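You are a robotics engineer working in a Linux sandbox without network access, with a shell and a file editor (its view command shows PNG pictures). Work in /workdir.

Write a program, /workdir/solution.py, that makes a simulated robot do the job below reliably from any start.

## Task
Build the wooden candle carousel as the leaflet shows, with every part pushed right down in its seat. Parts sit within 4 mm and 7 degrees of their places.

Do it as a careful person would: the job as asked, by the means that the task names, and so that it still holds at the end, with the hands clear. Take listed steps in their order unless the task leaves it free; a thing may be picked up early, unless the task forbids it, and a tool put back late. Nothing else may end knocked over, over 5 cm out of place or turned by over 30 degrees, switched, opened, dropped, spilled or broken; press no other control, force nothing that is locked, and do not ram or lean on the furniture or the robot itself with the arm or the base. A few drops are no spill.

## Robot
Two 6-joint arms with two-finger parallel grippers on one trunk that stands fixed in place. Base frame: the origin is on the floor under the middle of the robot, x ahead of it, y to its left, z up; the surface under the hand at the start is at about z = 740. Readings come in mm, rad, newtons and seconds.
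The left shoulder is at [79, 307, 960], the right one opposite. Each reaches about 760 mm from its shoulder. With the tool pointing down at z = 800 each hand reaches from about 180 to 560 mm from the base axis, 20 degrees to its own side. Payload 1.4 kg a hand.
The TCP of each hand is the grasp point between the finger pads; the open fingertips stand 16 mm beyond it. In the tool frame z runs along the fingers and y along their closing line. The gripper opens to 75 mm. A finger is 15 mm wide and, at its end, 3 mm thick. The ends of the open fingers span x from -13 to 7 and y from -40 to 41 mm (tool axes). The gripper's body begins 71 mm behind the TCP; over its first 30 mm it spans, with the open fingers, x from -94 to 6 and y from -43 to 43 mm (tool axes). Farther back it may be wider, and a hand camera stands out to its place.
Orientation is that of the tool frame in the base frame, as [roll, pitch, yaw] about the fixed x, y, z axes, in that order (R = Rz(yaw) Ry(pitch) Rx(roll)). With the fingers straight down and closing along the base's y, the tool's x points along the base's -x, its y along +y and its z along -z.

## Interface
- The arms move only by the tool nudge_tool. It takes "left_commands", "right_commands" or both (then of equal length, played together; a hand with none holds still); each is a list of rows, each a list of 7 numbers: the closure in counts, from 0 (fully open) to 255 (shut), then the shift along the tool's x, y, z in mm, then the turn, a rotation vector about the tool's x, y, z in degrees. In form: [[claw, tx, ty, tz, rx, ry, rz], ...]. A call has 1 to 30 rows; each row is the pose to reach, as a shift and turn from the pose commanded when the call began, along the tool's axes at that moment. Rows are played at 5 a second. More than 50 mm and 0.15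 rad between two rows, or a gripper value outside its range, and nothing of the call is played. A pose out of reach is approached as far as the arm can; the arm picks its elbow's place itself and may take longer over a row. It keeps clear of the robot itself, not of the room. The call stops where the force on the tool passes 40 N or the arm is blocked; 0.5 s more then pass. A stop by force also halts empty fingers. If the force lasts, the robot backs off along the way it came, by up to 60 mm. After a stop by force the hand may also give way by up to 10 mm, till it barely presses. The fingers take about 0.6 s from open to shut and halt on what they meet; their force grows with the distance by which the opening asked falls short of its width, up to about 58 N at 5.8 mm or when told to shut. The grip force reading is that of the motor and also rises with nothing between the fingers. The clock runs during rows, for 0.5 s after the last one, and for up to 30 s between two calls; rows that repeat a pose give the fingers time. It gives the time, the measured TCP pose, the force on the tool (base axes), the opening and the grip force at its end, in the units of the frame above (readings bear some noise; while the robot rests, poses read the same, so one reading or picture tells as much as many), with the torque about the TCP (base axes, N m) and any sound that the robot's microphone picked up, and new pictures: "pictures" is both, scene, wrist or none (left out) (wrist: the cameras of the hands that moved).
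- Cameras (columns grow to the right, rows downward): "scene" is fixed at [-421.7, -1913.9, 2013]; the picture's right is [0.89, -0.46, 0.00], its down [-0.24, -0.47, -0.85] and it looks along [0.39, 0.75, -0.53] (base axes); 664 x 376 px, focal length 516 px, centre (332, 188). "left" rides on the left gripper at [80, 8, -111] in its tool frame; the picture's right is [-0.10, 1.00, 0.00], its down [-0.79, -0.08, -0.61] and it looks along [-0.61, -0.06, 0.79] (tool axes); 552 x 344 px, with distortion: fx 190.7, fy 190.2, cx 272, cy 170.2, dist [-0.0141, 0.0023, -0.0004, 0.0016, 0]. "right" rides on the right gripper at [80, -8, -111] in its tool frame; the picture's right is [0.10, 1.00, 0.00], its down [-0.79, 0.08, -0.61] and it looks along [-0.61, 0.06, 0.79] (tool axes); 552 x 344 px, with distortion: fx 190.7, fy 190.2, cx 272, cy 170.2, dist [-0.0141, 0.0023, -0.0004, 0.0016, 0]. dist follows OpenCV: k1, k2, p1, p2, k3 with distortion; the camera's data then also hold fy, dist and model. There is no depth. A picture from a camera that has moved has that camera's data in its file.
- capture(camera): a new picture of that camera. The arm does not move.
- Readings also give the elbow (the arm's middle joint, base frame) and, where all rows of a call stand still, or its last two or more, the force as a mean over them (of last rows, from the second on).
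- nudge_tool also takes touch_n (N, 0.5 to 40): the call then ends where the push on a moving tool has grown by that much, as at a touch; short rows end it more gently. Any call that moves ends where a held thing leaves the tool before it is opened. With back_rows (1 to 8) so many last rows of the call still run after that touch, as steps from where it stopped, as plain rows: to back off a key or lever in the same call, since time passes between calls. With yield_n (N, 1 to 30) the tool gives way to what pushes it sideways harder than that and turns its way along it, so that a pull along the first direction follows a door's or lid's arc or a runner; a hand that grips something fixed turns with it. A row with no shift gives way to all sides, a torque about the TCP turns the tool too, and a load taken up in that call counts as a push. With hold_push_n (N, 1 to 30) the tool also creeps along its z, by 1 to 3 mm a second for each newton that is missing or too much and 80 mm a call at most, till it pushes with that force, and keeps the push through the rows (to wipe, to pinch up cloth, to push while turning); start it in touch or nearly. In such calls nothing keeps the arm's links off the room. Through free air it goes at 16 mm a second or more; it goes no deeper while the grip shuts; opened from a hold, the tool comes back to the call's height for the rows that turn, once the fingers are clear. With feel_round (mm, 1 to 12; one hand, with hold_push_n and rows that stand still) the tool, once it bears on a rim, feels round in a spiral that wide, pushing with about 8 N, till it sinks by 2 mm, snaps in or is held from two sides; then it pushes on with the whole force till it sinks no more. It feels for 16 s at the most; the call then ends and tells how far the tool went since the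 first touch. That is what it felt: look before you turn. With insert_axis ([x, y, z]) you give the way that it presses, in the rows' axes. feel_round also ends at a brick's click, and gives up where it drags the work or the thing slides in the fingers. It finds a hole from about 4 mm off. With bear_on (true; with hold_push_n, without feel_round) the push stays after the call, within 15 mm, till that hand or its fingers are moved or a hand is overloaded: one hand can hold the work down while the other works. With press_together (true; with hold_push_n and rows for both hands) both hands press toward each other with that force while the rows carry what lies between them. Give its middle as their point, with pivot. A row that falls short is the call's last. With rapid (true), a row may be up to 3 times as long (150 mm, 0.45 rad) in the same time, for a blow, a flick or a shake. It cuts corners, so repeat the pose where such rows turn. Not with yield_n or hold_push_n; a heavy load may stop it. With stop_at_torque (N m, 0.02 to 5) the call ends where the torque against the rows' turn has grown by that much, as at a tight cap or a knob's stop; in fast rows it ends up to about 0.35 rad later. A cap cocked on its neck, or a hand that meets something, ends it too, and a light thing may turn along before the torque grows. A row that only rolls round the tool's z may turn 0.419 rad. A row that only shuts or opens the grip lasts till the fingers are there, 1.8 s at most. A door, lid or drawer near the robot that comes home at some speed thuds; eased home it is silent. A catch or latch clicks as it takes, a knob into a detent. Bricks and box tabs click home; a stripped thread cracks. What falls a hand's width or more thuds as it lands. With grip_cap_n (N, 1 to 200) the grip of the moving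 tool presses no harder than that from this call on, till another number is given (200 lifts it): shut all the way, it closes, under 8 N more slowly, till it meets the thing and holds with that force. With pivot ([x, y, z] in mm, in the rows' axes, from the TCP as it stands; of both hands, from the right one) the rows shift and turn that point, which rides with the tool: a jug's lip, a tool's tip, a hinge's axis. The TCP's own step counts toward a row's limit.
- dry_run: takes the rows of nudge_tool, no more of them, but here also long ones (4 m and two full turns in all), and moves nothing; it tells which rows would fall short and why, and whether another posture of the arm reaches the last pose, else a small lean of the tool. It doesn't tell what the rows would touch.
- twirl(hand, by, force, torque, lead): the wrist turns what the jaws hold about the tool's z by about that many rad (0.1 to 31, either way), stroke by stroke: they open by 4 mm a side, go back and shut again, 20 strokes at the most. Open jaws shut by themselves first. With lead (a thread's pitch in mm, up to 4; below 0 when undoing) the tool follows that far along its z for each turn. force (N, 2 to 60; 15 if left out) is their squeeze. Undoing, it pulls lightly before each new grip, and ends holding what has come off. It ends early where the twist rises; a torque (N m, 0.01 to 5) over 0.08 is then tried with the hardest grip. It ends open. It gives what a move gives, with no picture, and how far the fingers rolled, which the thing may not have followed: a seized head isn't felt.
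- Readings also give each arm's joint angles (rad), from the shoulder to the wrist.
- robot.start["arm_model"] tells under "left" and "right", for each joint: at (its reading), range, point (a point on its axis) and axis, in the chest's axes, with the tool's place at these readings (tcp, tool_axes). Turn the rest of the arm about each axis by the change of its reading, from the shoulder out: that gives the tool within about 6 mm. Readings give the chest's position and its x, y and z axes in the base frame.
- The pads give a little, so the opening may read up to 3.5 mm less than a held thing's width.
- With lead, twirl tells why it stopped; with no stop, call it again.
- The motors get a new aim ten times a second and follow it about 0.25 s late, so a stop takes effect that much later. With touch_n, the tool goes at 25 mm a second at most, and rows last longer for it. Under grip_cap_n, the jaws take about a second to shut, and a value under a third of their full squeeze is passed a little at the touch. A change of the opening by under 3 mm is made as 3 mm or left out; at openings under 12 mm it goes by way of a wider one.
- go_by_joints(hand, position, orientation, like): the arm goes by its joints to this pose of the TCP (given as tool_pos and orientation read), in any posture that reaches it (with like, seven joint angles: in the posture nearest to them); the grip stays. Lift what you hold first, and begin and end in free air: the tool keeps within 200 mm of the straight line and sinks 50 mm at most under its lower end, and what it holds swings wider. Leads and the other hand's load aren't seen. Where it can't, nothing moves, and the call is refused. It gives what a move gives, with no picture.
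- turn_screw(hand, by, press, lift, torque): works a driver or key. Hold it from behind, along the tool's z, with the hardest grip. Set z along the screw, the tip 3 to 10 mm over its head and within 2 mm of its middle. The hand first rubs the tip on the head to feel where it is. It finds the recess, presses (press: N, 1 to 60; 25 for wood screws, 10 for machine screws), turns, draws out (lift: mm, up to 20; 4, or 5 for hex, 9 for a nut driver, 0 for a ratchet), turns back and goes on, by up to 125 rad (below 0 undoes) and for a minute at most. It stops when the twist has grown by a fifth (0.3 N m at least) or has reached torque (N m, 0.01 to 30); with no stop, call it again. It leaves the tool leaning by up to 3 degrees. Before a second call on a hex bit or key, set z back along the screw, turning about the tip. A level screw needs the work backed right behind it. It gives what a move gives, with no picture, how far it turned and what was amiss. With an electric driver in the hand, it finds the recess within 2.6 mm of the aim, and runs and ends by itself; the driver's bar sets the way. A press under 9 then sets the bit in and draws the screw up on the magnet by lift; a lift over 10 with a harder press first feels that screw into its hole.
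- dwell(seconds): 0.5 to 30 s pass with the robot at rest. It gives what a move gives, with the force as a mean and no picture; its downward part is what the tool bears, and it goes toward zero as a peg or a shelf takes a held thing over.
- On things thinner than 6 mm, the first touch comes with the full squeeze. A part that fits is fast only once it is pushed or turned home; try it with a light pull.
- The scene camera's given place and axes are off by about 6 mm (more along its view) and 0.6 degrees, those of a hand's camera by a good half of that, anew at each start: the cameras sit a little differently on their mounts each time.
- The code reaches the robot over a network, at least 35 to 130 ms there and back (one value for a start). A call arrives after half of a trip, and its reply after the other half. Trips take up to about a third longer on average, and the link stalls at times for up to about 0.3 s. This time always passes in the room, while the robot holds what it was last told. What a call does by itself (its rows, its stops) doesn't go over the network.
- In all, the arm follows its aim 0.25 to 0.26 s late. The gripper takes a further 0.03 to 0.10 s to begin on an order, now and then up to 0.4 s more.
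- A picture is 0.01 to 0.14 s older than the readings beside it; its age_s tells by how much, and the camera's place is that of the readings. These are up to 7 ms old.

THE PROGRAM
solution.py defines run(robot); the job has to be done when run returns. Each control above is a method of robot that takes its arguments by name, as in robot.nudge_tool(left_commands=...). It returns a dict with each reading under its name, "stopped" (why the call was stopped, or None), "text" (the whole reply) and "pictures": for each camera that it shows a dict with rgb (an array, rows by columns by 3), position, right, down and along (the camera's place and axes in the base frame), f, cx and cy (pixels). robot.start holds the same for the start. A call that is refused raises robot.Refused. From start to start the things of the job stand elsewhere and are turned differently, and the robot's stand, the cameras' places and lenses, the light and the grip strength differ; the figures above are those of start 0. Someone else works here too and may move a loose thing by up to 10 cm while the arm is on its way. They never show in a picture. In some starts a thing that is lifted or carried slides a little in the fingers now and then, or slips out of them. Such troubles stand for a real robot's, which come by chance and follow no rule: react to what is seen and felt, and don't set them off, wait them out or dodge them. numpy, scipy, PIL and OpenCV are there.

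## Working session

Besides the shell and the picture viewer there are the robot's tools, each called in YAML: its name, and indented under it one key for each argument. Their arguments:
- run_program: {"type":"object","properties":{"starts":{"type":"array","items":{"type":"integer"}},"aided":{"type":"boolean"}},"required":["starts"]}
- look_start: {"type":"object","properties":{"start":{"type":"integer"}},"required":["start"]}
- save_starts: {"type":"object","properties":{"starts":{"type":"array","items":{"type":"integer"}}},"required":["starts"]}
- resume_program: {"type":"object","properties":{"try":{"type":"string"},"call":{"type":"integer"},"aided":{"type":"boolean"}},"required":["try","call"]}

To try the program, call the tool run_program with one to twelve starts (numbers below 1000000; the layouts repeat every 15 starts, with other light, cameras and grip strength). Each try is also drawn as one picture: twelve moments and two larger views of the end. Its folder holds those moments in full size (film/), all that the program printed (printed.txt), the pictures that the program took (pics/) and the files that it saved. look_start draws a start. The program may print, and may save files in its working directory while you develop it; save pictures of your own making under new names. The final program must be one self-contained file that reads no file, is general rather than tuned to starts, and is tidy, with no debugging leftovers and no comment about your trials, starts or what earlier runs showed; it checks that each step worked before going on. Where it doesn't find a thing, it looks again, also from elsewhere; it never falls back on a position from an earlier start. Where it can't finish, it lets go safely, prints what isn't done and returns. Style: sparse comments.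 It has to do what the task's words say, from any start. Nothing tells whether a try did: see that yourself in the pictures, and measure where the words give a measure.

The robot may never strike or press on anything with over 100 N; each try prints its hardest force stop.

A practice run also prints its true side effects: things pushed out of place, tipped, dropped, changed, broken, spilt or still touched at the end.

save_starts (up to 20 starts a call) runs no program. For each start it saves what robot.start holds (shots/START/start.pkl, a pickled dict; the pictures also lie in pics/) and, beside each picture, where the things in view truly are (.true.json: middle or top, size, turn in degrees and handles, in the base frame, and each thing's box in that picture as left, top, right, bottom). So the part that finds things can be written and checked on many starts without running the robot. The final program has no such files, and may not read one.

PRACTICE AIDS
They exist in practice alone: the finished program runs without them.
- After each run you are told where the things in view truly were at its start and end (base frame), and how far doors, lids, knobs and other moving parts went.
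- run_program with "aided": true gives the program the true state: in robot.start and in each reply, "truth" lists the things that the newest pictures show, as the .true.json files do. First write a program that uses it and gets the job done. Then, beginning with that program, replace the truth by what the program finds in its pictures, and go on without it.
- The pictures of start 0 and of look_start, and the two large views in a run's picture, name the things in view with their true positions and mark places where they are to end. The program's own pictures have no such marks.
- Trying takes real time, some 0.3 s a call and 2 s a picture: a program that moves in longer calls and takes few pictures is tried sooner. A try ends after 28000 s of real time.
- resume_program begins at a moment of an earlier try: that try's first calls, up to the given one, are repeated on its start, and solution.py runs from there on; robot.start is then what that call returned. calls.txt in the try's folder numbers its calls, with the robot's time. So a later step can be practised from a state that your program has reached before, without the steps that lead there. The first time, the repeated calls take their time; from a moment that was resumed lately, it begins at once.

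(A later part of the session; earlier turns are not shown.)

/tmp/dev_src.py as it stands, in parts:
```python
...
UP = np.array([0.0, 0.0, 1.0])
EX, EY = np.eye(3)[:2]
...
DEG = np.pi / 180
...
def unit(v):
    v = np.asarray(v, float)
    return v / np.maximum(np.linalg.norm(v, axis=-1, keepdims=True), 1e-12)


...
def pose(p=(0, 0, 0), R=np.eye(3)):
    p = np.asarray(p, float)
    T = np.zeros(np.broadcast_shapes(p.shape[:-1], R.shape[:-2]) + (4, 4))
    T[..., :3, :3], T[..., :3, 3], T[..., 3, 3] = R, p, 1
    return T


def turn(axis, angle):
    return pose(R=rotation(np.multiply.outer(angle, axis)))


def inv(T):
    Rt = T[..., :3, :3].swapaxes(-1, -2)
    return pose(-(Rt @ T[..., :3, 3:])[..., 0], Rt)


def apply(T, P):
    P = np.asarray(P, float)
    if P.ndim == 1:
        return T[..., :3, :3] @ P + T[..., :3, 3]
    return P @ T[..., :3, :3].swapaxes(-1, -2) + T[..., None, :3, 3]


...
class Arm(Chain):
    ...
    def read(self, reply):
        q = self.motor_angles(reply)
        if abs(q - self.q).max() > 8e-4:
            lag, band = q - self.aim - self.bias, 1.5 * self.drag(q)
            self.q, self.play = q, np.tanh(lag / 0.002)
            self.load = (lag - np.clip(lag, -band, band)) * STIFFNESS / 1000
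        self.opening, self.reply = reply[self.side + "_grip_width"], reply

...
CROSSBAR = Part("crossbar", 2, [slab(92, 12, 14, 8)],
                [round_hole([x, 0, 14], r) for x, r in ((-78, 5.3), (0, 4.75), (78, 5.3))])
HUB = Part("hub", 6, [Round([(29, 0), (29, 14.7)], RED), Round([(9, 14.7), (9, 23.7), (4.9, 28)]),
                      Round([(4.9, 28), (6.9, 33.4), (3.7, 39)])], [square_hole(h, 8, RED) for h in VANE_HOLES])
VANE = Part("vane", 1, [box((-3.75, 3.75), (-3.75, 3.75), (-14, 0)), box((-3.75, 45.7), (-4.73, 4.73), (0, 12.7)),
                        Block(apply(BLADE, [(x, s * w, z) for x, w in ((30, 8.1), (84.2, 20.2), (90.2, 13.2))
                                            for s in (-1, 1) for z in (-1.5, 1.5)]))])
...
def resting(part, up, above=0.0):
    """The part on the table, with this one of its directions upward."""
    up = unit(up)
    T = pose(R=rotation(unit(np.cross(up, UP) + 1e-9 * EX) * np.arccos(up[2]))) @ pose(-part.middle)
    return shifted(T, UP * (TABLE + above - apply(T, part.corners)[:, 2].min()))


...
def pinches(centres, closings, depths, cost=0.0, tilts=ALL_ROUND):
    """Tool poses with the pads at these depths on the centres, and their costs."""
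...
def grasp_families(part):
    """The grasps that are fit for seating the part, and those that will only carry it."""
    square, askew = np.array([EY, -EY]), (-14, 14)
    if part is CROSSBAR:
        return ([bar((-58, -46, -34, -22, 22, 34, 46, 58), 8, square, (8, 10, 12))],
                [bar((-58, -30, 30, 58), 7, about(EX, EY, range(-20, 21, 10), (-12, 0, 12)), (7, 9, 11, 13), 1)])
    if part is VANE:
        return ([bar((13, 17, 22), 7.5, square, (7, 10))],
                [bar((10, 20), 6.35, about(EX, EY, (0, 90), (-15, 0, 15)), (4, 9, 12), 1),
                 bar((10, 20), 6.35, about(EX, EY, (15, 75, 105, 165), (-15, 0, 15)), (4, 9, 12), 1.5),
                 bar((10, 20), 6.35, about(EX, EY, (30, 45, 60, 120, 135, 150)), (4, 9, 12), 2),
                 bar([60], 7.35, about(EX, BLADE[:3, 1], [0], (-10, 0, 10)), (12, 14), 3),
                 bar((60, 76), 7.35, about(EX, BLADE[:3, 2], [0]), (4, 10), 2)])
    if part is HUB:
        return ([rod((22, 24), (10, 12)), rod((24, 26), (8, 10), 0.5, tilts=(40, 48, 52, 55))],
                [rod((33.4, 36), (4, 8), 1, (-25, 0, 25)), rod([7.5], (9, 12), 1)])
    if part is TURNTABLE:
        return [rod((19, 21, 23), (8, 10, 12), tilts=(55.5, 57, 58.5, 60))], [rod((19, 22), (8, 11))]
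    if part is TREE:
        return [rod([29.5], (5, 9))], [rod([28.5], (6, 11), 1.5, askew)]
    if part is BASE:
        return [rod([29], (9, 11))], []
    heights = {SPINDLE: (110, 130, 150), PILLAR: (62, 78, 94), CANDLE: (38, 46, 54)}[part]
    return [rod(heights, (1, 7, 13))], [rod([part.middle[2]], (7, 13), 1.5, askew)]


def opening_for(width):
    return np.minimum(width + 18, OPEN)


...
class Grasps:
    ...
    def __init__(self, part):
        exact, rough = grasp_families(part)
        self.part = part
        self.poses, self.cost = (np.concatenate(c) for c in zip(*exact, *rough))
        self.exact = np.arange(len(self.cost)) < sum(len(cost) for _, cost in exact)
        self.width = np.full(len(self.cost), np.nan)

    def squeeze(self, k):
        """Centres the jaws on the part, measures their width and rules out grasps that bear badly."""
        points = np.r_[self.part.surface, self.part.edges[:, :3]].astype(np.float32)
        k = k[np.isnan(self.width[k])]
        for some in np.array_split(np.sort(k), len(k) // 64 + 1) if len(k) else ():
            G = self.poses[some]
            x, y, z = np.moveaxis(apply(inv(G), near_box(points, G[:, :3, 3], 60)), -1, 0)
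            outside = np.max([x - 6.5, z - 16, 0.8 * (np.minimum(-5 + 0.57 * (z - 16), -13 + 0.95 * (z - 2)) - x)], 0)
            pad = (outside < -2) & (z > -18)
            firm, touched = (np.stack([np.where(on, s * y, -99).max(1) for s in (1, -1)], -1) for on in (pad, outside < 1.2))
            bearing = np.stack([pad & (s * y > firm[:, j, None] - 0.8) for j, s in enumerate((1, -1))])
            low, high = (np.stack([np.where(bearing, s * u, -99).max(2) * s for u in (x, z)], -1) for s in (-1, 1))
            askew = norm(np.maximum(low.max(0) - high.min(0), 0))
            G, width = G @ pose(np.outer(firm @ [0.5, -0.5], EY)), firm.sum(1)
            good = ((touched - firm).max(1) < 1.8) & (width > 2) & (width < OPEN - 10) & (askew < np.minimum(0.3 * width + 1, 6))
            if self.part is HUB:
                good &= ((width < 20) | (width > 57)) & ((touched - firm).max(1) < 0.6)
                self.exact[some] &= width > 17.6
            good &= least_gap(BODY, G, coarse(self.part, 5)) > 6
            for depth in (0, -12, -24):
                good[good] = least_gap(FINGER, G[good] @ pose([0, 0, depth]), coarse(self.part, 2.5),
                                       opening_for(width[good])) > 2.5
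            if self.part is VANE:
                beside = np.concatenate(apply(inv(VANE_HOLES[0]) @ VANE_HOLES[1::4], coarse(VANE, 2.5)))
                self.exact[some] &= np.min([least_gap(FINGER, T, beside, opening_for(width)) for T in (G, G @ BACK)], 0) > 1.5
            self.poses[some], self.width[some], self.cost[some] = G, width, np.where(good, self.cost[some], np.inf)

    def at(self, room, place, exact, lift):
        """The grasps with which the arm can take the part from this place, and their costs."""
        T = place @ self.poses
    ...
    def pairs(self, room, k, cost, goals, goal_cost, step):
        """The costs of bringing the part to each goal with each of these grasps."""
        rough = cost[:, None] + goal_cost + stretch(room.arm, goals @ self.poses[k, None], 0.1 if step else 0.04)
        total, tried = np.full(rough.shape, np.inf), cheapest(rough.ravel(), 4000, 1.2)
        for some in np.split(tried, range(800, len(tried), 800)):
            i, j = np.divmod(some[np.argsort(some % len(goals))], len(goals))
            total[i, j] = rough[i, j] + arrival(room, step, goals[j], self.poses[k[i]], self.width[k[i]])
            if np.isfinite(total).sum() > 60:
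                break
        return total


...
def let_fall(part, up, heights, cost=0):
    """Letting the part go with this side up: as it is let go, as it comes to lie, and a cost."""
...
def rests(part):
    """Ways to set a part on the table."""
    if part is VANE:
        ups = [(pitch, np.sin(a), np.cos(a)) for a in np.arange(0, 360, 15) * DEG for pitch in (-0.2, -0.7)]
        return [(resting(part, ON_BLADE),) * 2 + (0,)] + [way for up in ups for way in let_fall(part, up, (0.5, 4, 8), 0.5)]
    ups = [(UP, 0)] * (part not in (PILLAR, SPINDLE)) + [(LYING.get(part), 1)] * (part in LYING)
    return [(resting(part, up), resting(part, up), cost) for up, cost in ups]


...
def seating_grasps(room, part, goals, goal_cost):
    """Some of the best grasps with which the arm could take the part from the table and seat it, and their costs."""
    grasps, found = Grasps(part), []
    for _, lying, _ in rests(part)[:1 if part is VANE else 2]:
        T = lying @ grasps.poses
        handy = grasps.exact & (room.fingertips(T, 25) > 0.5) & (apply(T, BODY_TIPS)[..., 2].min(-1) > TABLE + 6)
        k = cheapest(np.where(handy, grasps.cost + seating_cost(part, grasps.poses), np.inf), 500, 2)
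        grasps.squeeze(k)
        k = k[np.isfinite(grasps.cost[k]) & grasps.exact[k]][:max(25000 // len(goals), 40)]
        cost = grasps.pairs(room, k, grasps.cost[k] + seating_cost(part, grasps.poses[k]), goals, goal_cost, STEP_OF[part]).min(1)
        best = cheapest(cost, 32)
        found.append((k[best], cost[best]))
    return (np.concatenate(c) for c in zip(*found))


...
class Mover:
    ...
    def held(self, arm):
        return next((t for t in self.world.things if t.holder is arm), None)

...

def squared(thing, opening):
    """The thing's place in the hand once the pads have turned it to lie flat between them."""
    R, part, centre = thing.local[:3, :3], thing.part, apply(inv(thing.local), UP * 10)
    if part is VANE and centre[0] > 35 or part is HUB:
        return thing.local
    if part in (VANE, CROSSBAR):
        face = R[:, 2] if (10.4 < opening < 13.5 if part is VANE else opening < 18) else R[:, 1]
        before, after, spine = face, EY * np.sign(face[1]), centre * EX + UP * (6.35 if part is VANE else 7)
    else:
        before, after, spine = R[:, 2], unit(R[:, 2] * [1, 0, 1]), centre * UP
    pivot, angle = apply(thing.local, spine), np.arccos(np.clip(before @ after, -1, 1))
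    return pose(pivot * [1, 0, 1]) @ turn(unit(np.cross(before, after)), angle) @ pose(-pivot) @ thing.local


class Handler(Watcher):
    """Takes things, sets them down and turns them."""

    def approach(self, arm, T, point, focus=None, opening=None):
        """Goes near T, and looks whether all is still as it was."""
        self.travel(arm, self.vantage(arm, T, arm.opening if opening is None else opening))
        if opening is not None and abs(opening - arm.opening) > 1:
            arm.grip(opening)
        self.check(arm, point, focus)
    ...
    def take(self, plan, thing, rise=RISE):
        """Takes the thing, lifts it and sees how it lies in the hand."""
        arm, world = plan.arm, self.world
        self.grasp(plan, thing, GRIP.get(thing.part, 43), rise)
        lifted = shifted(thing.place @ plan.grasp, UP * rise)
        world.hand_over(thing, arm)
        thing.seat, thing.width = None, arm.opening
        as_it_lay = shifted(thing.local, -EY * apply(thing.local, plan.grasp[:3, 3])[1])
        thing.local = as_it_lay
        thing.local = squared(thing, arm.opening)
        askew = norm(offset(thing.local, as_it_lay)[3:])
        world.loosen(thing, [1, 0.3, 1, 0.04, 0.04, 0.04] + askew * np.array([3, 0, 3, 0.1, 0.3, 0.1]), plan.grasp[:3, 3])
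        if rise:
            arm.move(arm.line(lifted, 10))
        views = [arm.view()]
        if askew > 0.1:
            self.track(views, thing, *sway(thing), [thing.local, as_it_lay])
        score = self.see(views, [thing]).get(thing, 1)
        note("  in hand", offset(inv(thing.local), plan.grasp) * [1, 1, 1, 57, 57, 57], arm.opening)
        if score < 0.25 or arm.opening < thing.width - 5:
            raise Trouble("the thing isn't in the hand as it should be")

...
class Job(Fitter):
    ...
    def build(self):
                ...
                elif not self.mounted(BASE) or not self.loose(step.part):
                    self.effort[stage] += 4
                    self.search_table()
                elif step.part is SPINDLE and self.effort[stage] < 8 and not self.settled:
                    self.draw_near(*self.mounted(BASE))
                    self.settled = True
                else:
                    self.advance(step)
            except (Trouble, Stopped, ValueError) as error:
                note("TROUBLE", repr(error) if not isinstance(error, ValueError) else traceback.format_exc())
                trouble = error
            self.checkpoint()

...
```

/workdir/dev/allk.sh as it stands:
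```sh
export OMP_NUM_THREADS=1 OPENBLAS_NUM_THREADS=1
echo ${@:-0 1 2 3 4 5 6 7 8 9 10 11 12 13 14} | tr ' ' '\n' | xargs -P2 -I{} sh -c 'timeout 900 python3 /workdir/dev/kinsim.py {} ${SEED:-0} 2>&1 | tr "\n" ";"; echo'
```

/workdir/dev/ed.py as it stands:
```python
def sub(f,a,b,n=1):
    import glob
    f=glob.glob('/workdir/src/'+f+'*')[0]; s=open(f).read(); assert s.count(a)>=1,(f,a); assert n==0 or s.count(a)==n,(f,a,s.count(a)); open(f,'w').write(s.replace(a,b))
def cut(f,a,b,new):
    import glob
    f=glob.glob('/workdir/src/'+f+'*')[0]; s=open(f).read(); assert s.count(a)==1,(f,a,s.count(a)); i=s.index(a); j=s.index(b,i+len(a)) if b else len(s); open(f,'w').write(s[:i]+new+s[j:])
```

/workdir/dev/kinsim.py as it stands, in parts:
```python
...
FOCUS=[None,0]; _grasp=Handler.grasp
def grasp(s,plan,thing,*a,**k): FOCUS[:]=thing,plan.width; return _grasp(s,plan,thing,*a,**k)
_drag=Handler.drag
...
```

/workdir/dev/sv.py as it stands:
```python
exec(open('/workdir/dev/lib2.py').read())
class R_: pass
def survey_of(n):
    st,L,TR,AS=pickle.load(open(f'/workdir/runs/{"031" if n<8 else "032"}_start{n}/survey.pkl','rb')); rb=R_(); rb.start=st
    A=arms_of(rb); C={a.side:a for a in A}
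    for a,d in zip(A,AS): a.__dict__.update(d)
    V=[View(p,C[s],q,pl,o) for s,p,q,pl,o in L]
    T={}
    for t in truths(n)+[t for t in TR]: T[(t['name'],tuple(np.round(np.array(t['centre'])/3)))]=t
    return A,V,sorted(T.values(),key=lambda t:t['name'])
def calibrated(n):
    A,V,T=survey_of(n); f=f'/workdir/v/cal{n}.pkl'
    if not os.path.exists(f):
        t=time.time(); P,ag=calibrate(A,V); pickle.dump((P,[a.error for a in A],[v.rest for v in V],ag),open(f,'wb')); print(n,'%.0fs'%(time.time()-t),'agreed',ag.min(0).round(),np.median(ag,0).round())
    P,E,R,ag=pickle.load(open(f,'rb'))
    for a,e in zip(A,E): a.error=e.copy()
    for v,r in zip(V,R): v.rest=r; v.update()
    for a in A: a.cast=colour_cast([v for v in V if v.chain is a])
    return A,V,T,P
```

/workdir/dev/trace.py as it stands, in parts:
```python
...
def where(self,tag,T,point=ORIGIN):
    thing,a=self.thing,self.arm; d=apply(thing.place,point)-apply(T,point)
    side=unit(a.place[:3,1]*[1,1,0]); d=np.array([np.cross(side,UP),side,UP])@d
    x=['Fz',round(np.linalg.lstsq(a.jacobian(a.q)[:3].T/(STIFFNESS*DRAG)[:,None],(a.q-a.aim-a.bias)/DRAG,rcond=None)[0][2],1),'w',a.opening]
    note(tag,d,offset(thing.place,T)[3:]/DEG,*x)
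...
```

```bash
cd /workdir; grep -A300 "seat hub" /tmp/k10/log.txt | grep "grasp vane\|TROUBLE\|grasp hub\|drag\|set down\|NOWAY" | cut -c1-150
```

```text
 859.1 grasp vane left c1.2 w9 at [22.  0. 16.] tilt 50->30 from [403.  62. 754.] to [517.  57. 925.]
 912.1 grasp vane right c1.4 w9 at [19.  0. 16.] tilt 56->38 from [ 424. -286.  754.] to [518.  36. 924.]
 966.3 grasp hub right c1.3 w14 at [-3.  2. 37.] tilt 60->60 from [535.  47. 910.] to [535.  47. 910.]
 990.6 grasp vane left c1.0 w9 at [18.  0. 16.] tilt 50->30 from [ 372. -156.  754.] to [517.  57. 924.]
1049.3 grasp vane right c2.5 w9 at [17.  0. 18.] tilt 0->32 from [ 486. -291.  766.] to [ 320. -230.  754.]
1069.3 set down vane [ 319.6 -230.4  754.5] -3.8
1082.6 grasp vane left c2.2 w9 at [10.  0. 15.] tilt 42->45 from [ 315. -231.  754.] to [554.  38. 924.]
1137.9 grasp vane right c9.1 w16 at [ 25. -11.   8.] tilt 22->53 from [ 638. -377.  745.] to [318. 186. 762.]
1160.5 set down vane [383.   34.  770.5] 33.2
1176.8 grasp vane right c2.5 w9 at [13.  0. 14.] tilt 32->32 from [ 667. -180.  755.] to [ 428. -184.  754.]
1195.3 set down vane [ 427.7 -183.8  754.5] -3.7
1211.4 grasp hub right c3.0 w14 at [-2.  7. 40.] tilt 60->60 from [535.  48. 909.] to [535.  48. 909.]
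1234.2 grasp vane left c1.0 w9 at [22.  0. 16.] tilt 51->30 from [ 425. -186.  754.] to [517.  57. 924.]
1304.6 TROUBLE Trouble('no grasp')
1304.6 TROUBLE Trouble('no grasp')
1304.6 TROUBLE Trouble('no grasp')
1304.6 TROUBLE Trouble('no grasp')
1304.6 TROUBLE Trouble('no grasp')
1304.6 TROUBLE Trouble('no grasp')
1304.6 TROUBLE Trouble('no grasp')
1304.6 grasp vane right c44.8 w11 at [24.  2. -5.] tilt 23->37 from [386.  33. 754.] to [ 409. -335.  766.]
1328.4 set down vane [ 385.3 -262.3  768.7] 8.0
1342.5 grasp vane right c1.7 w9 at [11.  0. 14.] tilt 29->29 from [ 375. -283.  754.] to [ 310. -196.  754.]
1357.2 set down vane [ 309.6 -195.8  754.5] -3.6
1373.3 grasp hub left c3.2 w14 at [ 5.  5. 40.] tilt 60->60 from [535.  48. 909.] to [535.  48. 909.]
1403.8 grasp vane left c2.7 w9 at [10.  0. 15.] tilt 42->45 from [ 306. -198.  754.] to [555.  54. 924.]
```

```bash
cd /workdir; export OMP_NUM_THREADS=1 OPENBLAS_NUM_THREADS=1; cat > /tmp/e6.py <<'EOF'
exec(open('/workdir/dev/ed.py').read())
cut('70_','def squared(','class Handler','')
sub('50_','''def opening_for(width):''','''def squared(part, local, opening=None):
    """The part's place in the hand once the pads have turned it to lie flat between them."""
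    R, centre = local[:3, :3], apply(inv(local), UP * 10)
    if part is VANE and centre[0] > 35 or part is HUB:
        return local
    before, spine = (R[:, 0], centre * EX + UP * (6.35 if part is VANE else 7)) if part in (VANE, CROSSBAR) else (R[:, 2], centre * UP)
    after, roll = unit(before * [1, 0, 1]), np.arctan2(*abs(R[1, :0:-1])) / DEG
    if part is VANE:
        opening = opening or (9 if roll < 37 else 15 if roll < 68 else 12)
    if part is CROSSBAR or part is VANE and opening < 13.5:
        before = R[:, 2] if (opening > 10.4 if part is VANE else roll > 45) else R[:, 1]
        after = EY * np.sign(before[1])
    pivot, angle = apply(local, spine), np.arccos(np.clip(before @ after, -1, 1))
    return pose(pivot * [1, 0, 1]) @ turn(unit(np.cross(before, after)), angle) @ pose(-pivot) @ local


def opening_for(width):''')
sub('70_','''        thing.local = as_it_lay
        thing.local = squared(thing, arm.opening)
''','''        thing.local = squared(thing.part, as_it_lay, arm.opening)
''')
sub('50_','''        self.width = np.full(len(self.cost), np.nan)
''','''        self.width, self.held = np.full(len(self.cost), np.nan), self.poses.copy()
''')
sub('50_','''            self.poses[some], self.width[some], self.cost[some] = G, width, np.where(good, self.cost[some], np.inf)
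''','''            self.poses[some], self.width[some], self.cost[some] = G, width, np.where(good, self.cost[some], np.inf)
            for j in some[good]:
                self.held[j] = inv(squared(self.part, inv(self.poses[j])))
''')
sub('50_','goals @ self.poses[k, None], 0.1','goals @ self.held[k, None], 0.1')
sub('50_','goals[j], self.poses[k[i]], self.width','goals[j], self.held[k[i]], self.width')
sub('50_','''(7, 9, 11, 13), 1)])
    if part is VANE''','''(7, 9, 11, 13), 1),
                 pinches([(x, y, 7) for x in (-30, 30) for y in (-7, 7)], np.array([UP, -UP]), (10, 13), 1)])
    if part is VANE''')
sub('55_','''    return [(resting(part, up), resting(part, up), cost) for up, cost in ups]''','''    rolls = (-0.8, 0.8) * (part is CROSSBAR)
    return ([(resting(part, up), resting(part, up), cost) for up, cost in ups]
            + [way for a in rolls for way in let_fall(part, (0, np.sin(a), np.cos(a)), (2, 9, 16), 6)])''')
sub('55_','rests(part)[:1 if part is VANE else 2]','rests(part)[:1 if part in (VANE, CROSSBAR) else 2]')
sub('80_','except (Trouble, Stopped, ValueError) as error:','except (Trouble, Stopped, ValueError, IndexError) as error:')
sub('80_','not isinstance(error, ValueError) else','not isinstance(error, (ValueError, IndexError)) else')
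EOF
python3 /tmp/e6.py; sed -i 's/^def grasp(s,plan,thing,\*a,\*\*k): FOCUS\[:\]=thing,plan.width;/def grasp(s,plan,thing,*a,**k): r=np.arctan2(abs(plan.grasp[2,1]),abs(plan.grasp[1,1]))\/DEG; FOCUS[:]=thing,((9 if r<37 else 15 if r<68 else 12) if thing.part is VANE and plan.grasp[0,3]<40 and 8<plan.width<20 else plan.width);/' dev/kinsim.py; (timeout 570 sh dev/allk.sh 10 2 9 12 3 14 7 4 > /tmp/allk.txt 2>&1; cat /tmp/allk.txt | cut -c1-250)
```

```text
The carousel is built.;2 t 1366 cpu 99 {'trou': 0, 't0': 24.700000000000003, 'spin': 1, 'turn': 1, 'tree': 4, 'pill': 2, 'cand': 4, 'cros': 1, 'hub': 1, 'vane': 12} trouble 0 tight 0;
The carousel is built.;10 t 1420 cpu 103 {'trou': 0, 't0': 0.0, 'spin': 1, 'turn': 1, 'tree': 3, 'pill': 2, 'cand': 4, 'cros': 4, 'hub': 1, 'vane': 13} trouble 0 tight 0;
The carousel is built.;9 t 1404 cpu 97 {'trou': 0, 't0': 25.500000000000007, 'spin': 1, 'turn': 1, 'tree': 4, 'pill': 2, 'cand': 4, 'cros': 5, 'hub': 1, 'vane': 10} trouble 0 tight 0;
The carousel is built.;12 t 1481 cpu 99 {'trou': 0, 't0': 24.700000000000006, 'spin': 1, 'turn': 1, 'tree': 5, 'pill': 2, 'cand': 4, 'cros': 2, 'hub': 1, 'vane': 13} trouble 0 tight 0;
The carousel is built.;14 t 1327 cpu 84 {'trou': 0, 't0': 24.3, 'spin': 1, 'turn': 2, 'tree': 3, 'pill': 2, 'cand': 4, 'cros': 1, 'hub': 1, 'vane': 11} trouble 0 tight 0;
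The carousel is built.;3 t 1438 cpu 113 {'trou': 2, 't0': 0.0, 'spin': 1, 'turn': 1, 'tree': 4, 'pill': 2, 'cand': 4, 'cros': 2, 'hub': 3, 'vane': 13, 'nowa': 2} trouble 2 tight 0;
The carousel is built.;7 t 1388 cpu 101 {'trou': 0, 't0': 24.900000000000006, 'spin': 1, 'turn': 1, 'tree': 4, 'nowa': 1, 'pill': 2, 'cand': 4, 'cros': 3, 'hub': 1, 'vane': 11} trouble 0 tight 0;
The carousel is built.;4 t 1363 cpu 95 {'trou': 0, 't0': 24.900000000000002, 'spin': 1, 'turn': 1, 'tree': 4, 'pill': 2, 'cand': 4, 'cros': 3, 'hub': 1, 'vane': 9} trouble 0 tight 0;
```

```bash
cd /workdir && ls && ls src dev && wc -l src/*.py && cat dev/limits
```

```text
dev
pics
runs
shots
solution.py
src
start0
v
dev:
__pycache__
allk.sh
an1.py
an2.py
an3.py
an4.py
an5.py
an6.py
an7.py
an8.py
an9.py
build.py
cam.py
ck.py
cl.py
closeups.py
dims.py
ed.py
fake.py
fake2.py
hand1.py
kin.py
kinsim.py
ks.sh
ld.py
lg.sh
lib0.py
lib1.py
lib2.py
limits
lock0
lock1
maps.py
mk7.py
mm.py
mont.py
plot.py
r0.py
r1.py
rect.py
sfm.py
sh.py
sn.py
ss.py
sum.sh
sv.py
t_board.py
t_cal.py
t_find.py
t_holds.py
t_plan.py
t_plan2.py
t_turn.py
t_turn2.py
top.py
topv.py
tr.py
trace.py
truths.py
vis.py
x_post.py
x_trees.py
zz.py

src:
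00_head.py
05_shape.py
10_arm.py
12_motion.py
15_parts.py
20_view.py
30_calib.py
35_fit.py
40_world.py
45_room.py
50_grasps.py
55_plan.py
60_survey.py
62_find.py
64_move.py
66_look.py
70_handle.py
75_seat.py
80_job.py
    96 src/00_head.py
   181 src/05_shape.py
   126 src/10_arm.py
   178 src/12_motion.py
    96 src/15_parts.py
   142 src/20_view.py
    99 src/30_calib.py
   133 src/35_fit.py
   171 src/40_world.py
   156 src/45_room.py
   188 src/50_grasps.py
   142 src/55_plan.py
    30 src/60_survey.py
   244 src/62_find.py
   121 src/64_move.py
   233 src/66_look.py
   222 src/70_handle.py
   259 src/75_seat.py
   225 src/80_job.py
  3042 total
dict(trouble=8,sim=2300,real=4200)
```

```bash
cd /workdir && export OMP_NUM_THREADS=1 OPENBLAS_NUM_THREADS=1 && cat dev/t_find.py | head -60
```

```text
exec(open('/workdir/dev/sv.py').read())
NAMES['red candle']=CANDLE
def gauge(known,T):
    a=np.array([apply(pl,p.middle)[:2] for p,pl in known if p in(BASE,HUB,TURNTABLE,CROSSBAR)]); b=np.array([next(t['centre'][:2] for t in T if NAMES.get(t['name']) is p) for p,pl in known if p in(BASE,HUB,TURNTABLE,CROSSBAR)])
    za,zb=(a-a.mean(0))@[1,1j],(b-b.mean(0))@[1,1j]; return pose([*b.mean(0),0])@turn(UP,np.angle((zb*za.conj()).sum()))@pose([*-a.mean(0),0])
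def report(known,scores,T):
    G=gauge(known,T); out=f'g{np.arctan2(G[1,0],G[0,0])/DEG:.1f}'; last=None
    for (part,pl),s in zip(known,scores):
        if part is not last: out+=f' {part.name[:3]}'+' MISSING'*(KIT[part]-sum(p is part for p,_ in known)); last=part
        pl=G@pl; m=apply(pl,part.middle); tt=[t for t in T if NAMES.get(t['name']) is part]; out+=f' {100*s:.0f}'
        if tt and part is not CANDLE:
            t=min(tt,key=lambda t:norm(m-t['centre'])); e=m-t['centre']
            dy=wrap((np.arctan2(pl[1,0],pl[0,0])-t['yaw']*DEG)*part.turns)/DEG if part in(VANE,BASE,CROSSBAR) else 0; dt=np.arccos(pl[2,2])/DEG-t['tilt']
            if norm(e)>6 or abs(dy)>8 or abs(dt)>8: out+=f'[BAD {m.round()} e{e.round()} y{dy:.0f} t{dt:.0f}]'
    return out+''.join(' NO '+p.name for p in KIT if all(q is not p for q,_ in known))
if __name__=='__main__':
  for n in map(int,sys.argv[1:]):
    A,V,T,P=calibrated(n); t0=time.time(); T=truths(n)+T
    F=find_kit(V,[],KIT); known=[(p,pl) for p,pl,s in F]; S=[s for *_,s in F]; t1=time.time(); C=find_clutter(V,known)
    import resource
    print(n,report(known,S,T),'%.0fs %.0fs'%(t1-t0,time.time()-t1),len(C),resource.getrusage(0).ru_maxrss>>10,'MB',flush=True); pickle.dump([(p.name,T) for p,T in known],open(f'v/found{n}.pkl','wb')); pickle.dump(C,open(f'v/clutter{n}.pkl','wb'))
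```

```bash
cd /workdir && export OMP_NUM_THREADS=1 OPENBLAS_NUM_THREADS=1 && (timeout 560 python3 dev/t_find.py 0 1 2 3 4 5 6 7 > /tmp/f1.txt 2>&1 &  timeout 560 python3 dev/t_find.py 8 9 10 11 12 13 14 > /tmp/f2.txt 2>&1; wait); cat /tmp/f1.txt /tmp/f2.txt
```

```text
0 g-1.1 bas 63 rac 68 boa 57 spi 63 pil 60 51 can 73 72 70 68 tur 76 hub 74 tre 63 56 52 cro 69 van 59 54 63 62 59 48 26s 0s 10213 332 MB
1 g-0.5 bas 70 rac 74 boa 69 spi 73 pil 63 62 can 83 80 80 78 tur 77 hub 78 tre 83 78 78 cro 87 van 60 59 75 65 64 61 25s 0s 10030 368 MB
2 g0.2 bas 71 rac 80 boa 72 spi 67 pil 69 65 can 86 81 80 80 tur 82 hub 75 tre 79 71 66 cro 85 van 79 77 69 66 63 63 27s 0s 9360 368 MB
3 g0.0 bas 69 rac 70 boa 69 spi 64 pil 55 55 can 73 73 70 68 tur 78 hub 62 tre 68 56 55 cro 79 van 76 70 69 66 65 63 29s 0s 11079 373 MB
4 g-0.5 bas 73 rac 70 boa 69 spi 72 pil 61 56 can 77 77 76 74 tur 81 hub 74 tre 76 69 65 cro 63 van 74 69 69 68 59 58 27s 0s 9478 373 MB
5 g-1.3 bas 68 rac 72 boa 56 spi 70 pil 65 57 can 78 77 74 73 tur 76 hub 75 tre 68 64 63 cro 77 van 54 70 67 57 57 49 26s 0s 9978 373 MB
6 g2.2 bas 72 rac 76 boa 71 spi 62 pil 64 62 can 82 82 81 78 tur 81 hub 73 tre 75 73 69 cro 87 van 78 71 68 60 59 58 27s 0s 10860 373 MB
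7 g-1.3 bas 69 rac 70 boa 75 spi 64 pil 53 51 can 77 74 70 69 tur 72 hub 71 tre 77 75 55 cro 81 van 71 68 67 59 59 56 26s 0s 9775 373 MB
8 g0.2 bas 73 rac 75 boa 76 spi 74 pil 63 63 can 80 80 76 73 tur 77 hub 75 tre 69 66 65 cro 66 van 68 65 64 64 62 60 27s 0s 10833 342 MB
9 g1.2 bas 73 rac 67 boa 72 spi 59 pil 60 60 can 79 77 75 74 tur 82 hub 75 tre 75 72 66 cro 83 van 78 70 69 67 62 59 27s 0s 12221 393 MB
10 g-0.3 bas 65 rac 73 boa 67 spi 58 pil 59 55 can 77 77 77 75 tur 73 hub 75 tre 81 72 59 cro 70 van 51 69 68 64 55 51 27s 0s 12370 393 MB
11 g-0.8 bas 74 rac 77 boa 62 spi 73 pil 55 50 can 78 76 76 76 tur 78 hub 73 tre 74 73 60 cro 72 van 56 76 76 75 69 66 27s 0s 12326 393 MB
12 g-0.1 bas 63 rac 61 boa 64 spi 56 pil 52 47 can 73 71 71 67 tur 74 hub 64 tre 72 57 54 cro 63 van 67 59 57 57 56 45 44s 0s 9904 394 MB
13 g-0.2 bas 69 rac 70 boa 71 spi 70 pil 60 58 can 75 75 74 73 tur 76 hub 68 tre 68 58 58 cro 66 van 61 69 62 61 57 49 26s 0s 9951 394 MB
14 g-0.3 bas 71 rac 78 boa 77 spi 65 pil 67 65 can 82 79 79 78 tur 80 hub 78 tre 84 82 68 cro 86 van 76 69 67 66 64 63 28s 0s 10748 394 MB
```

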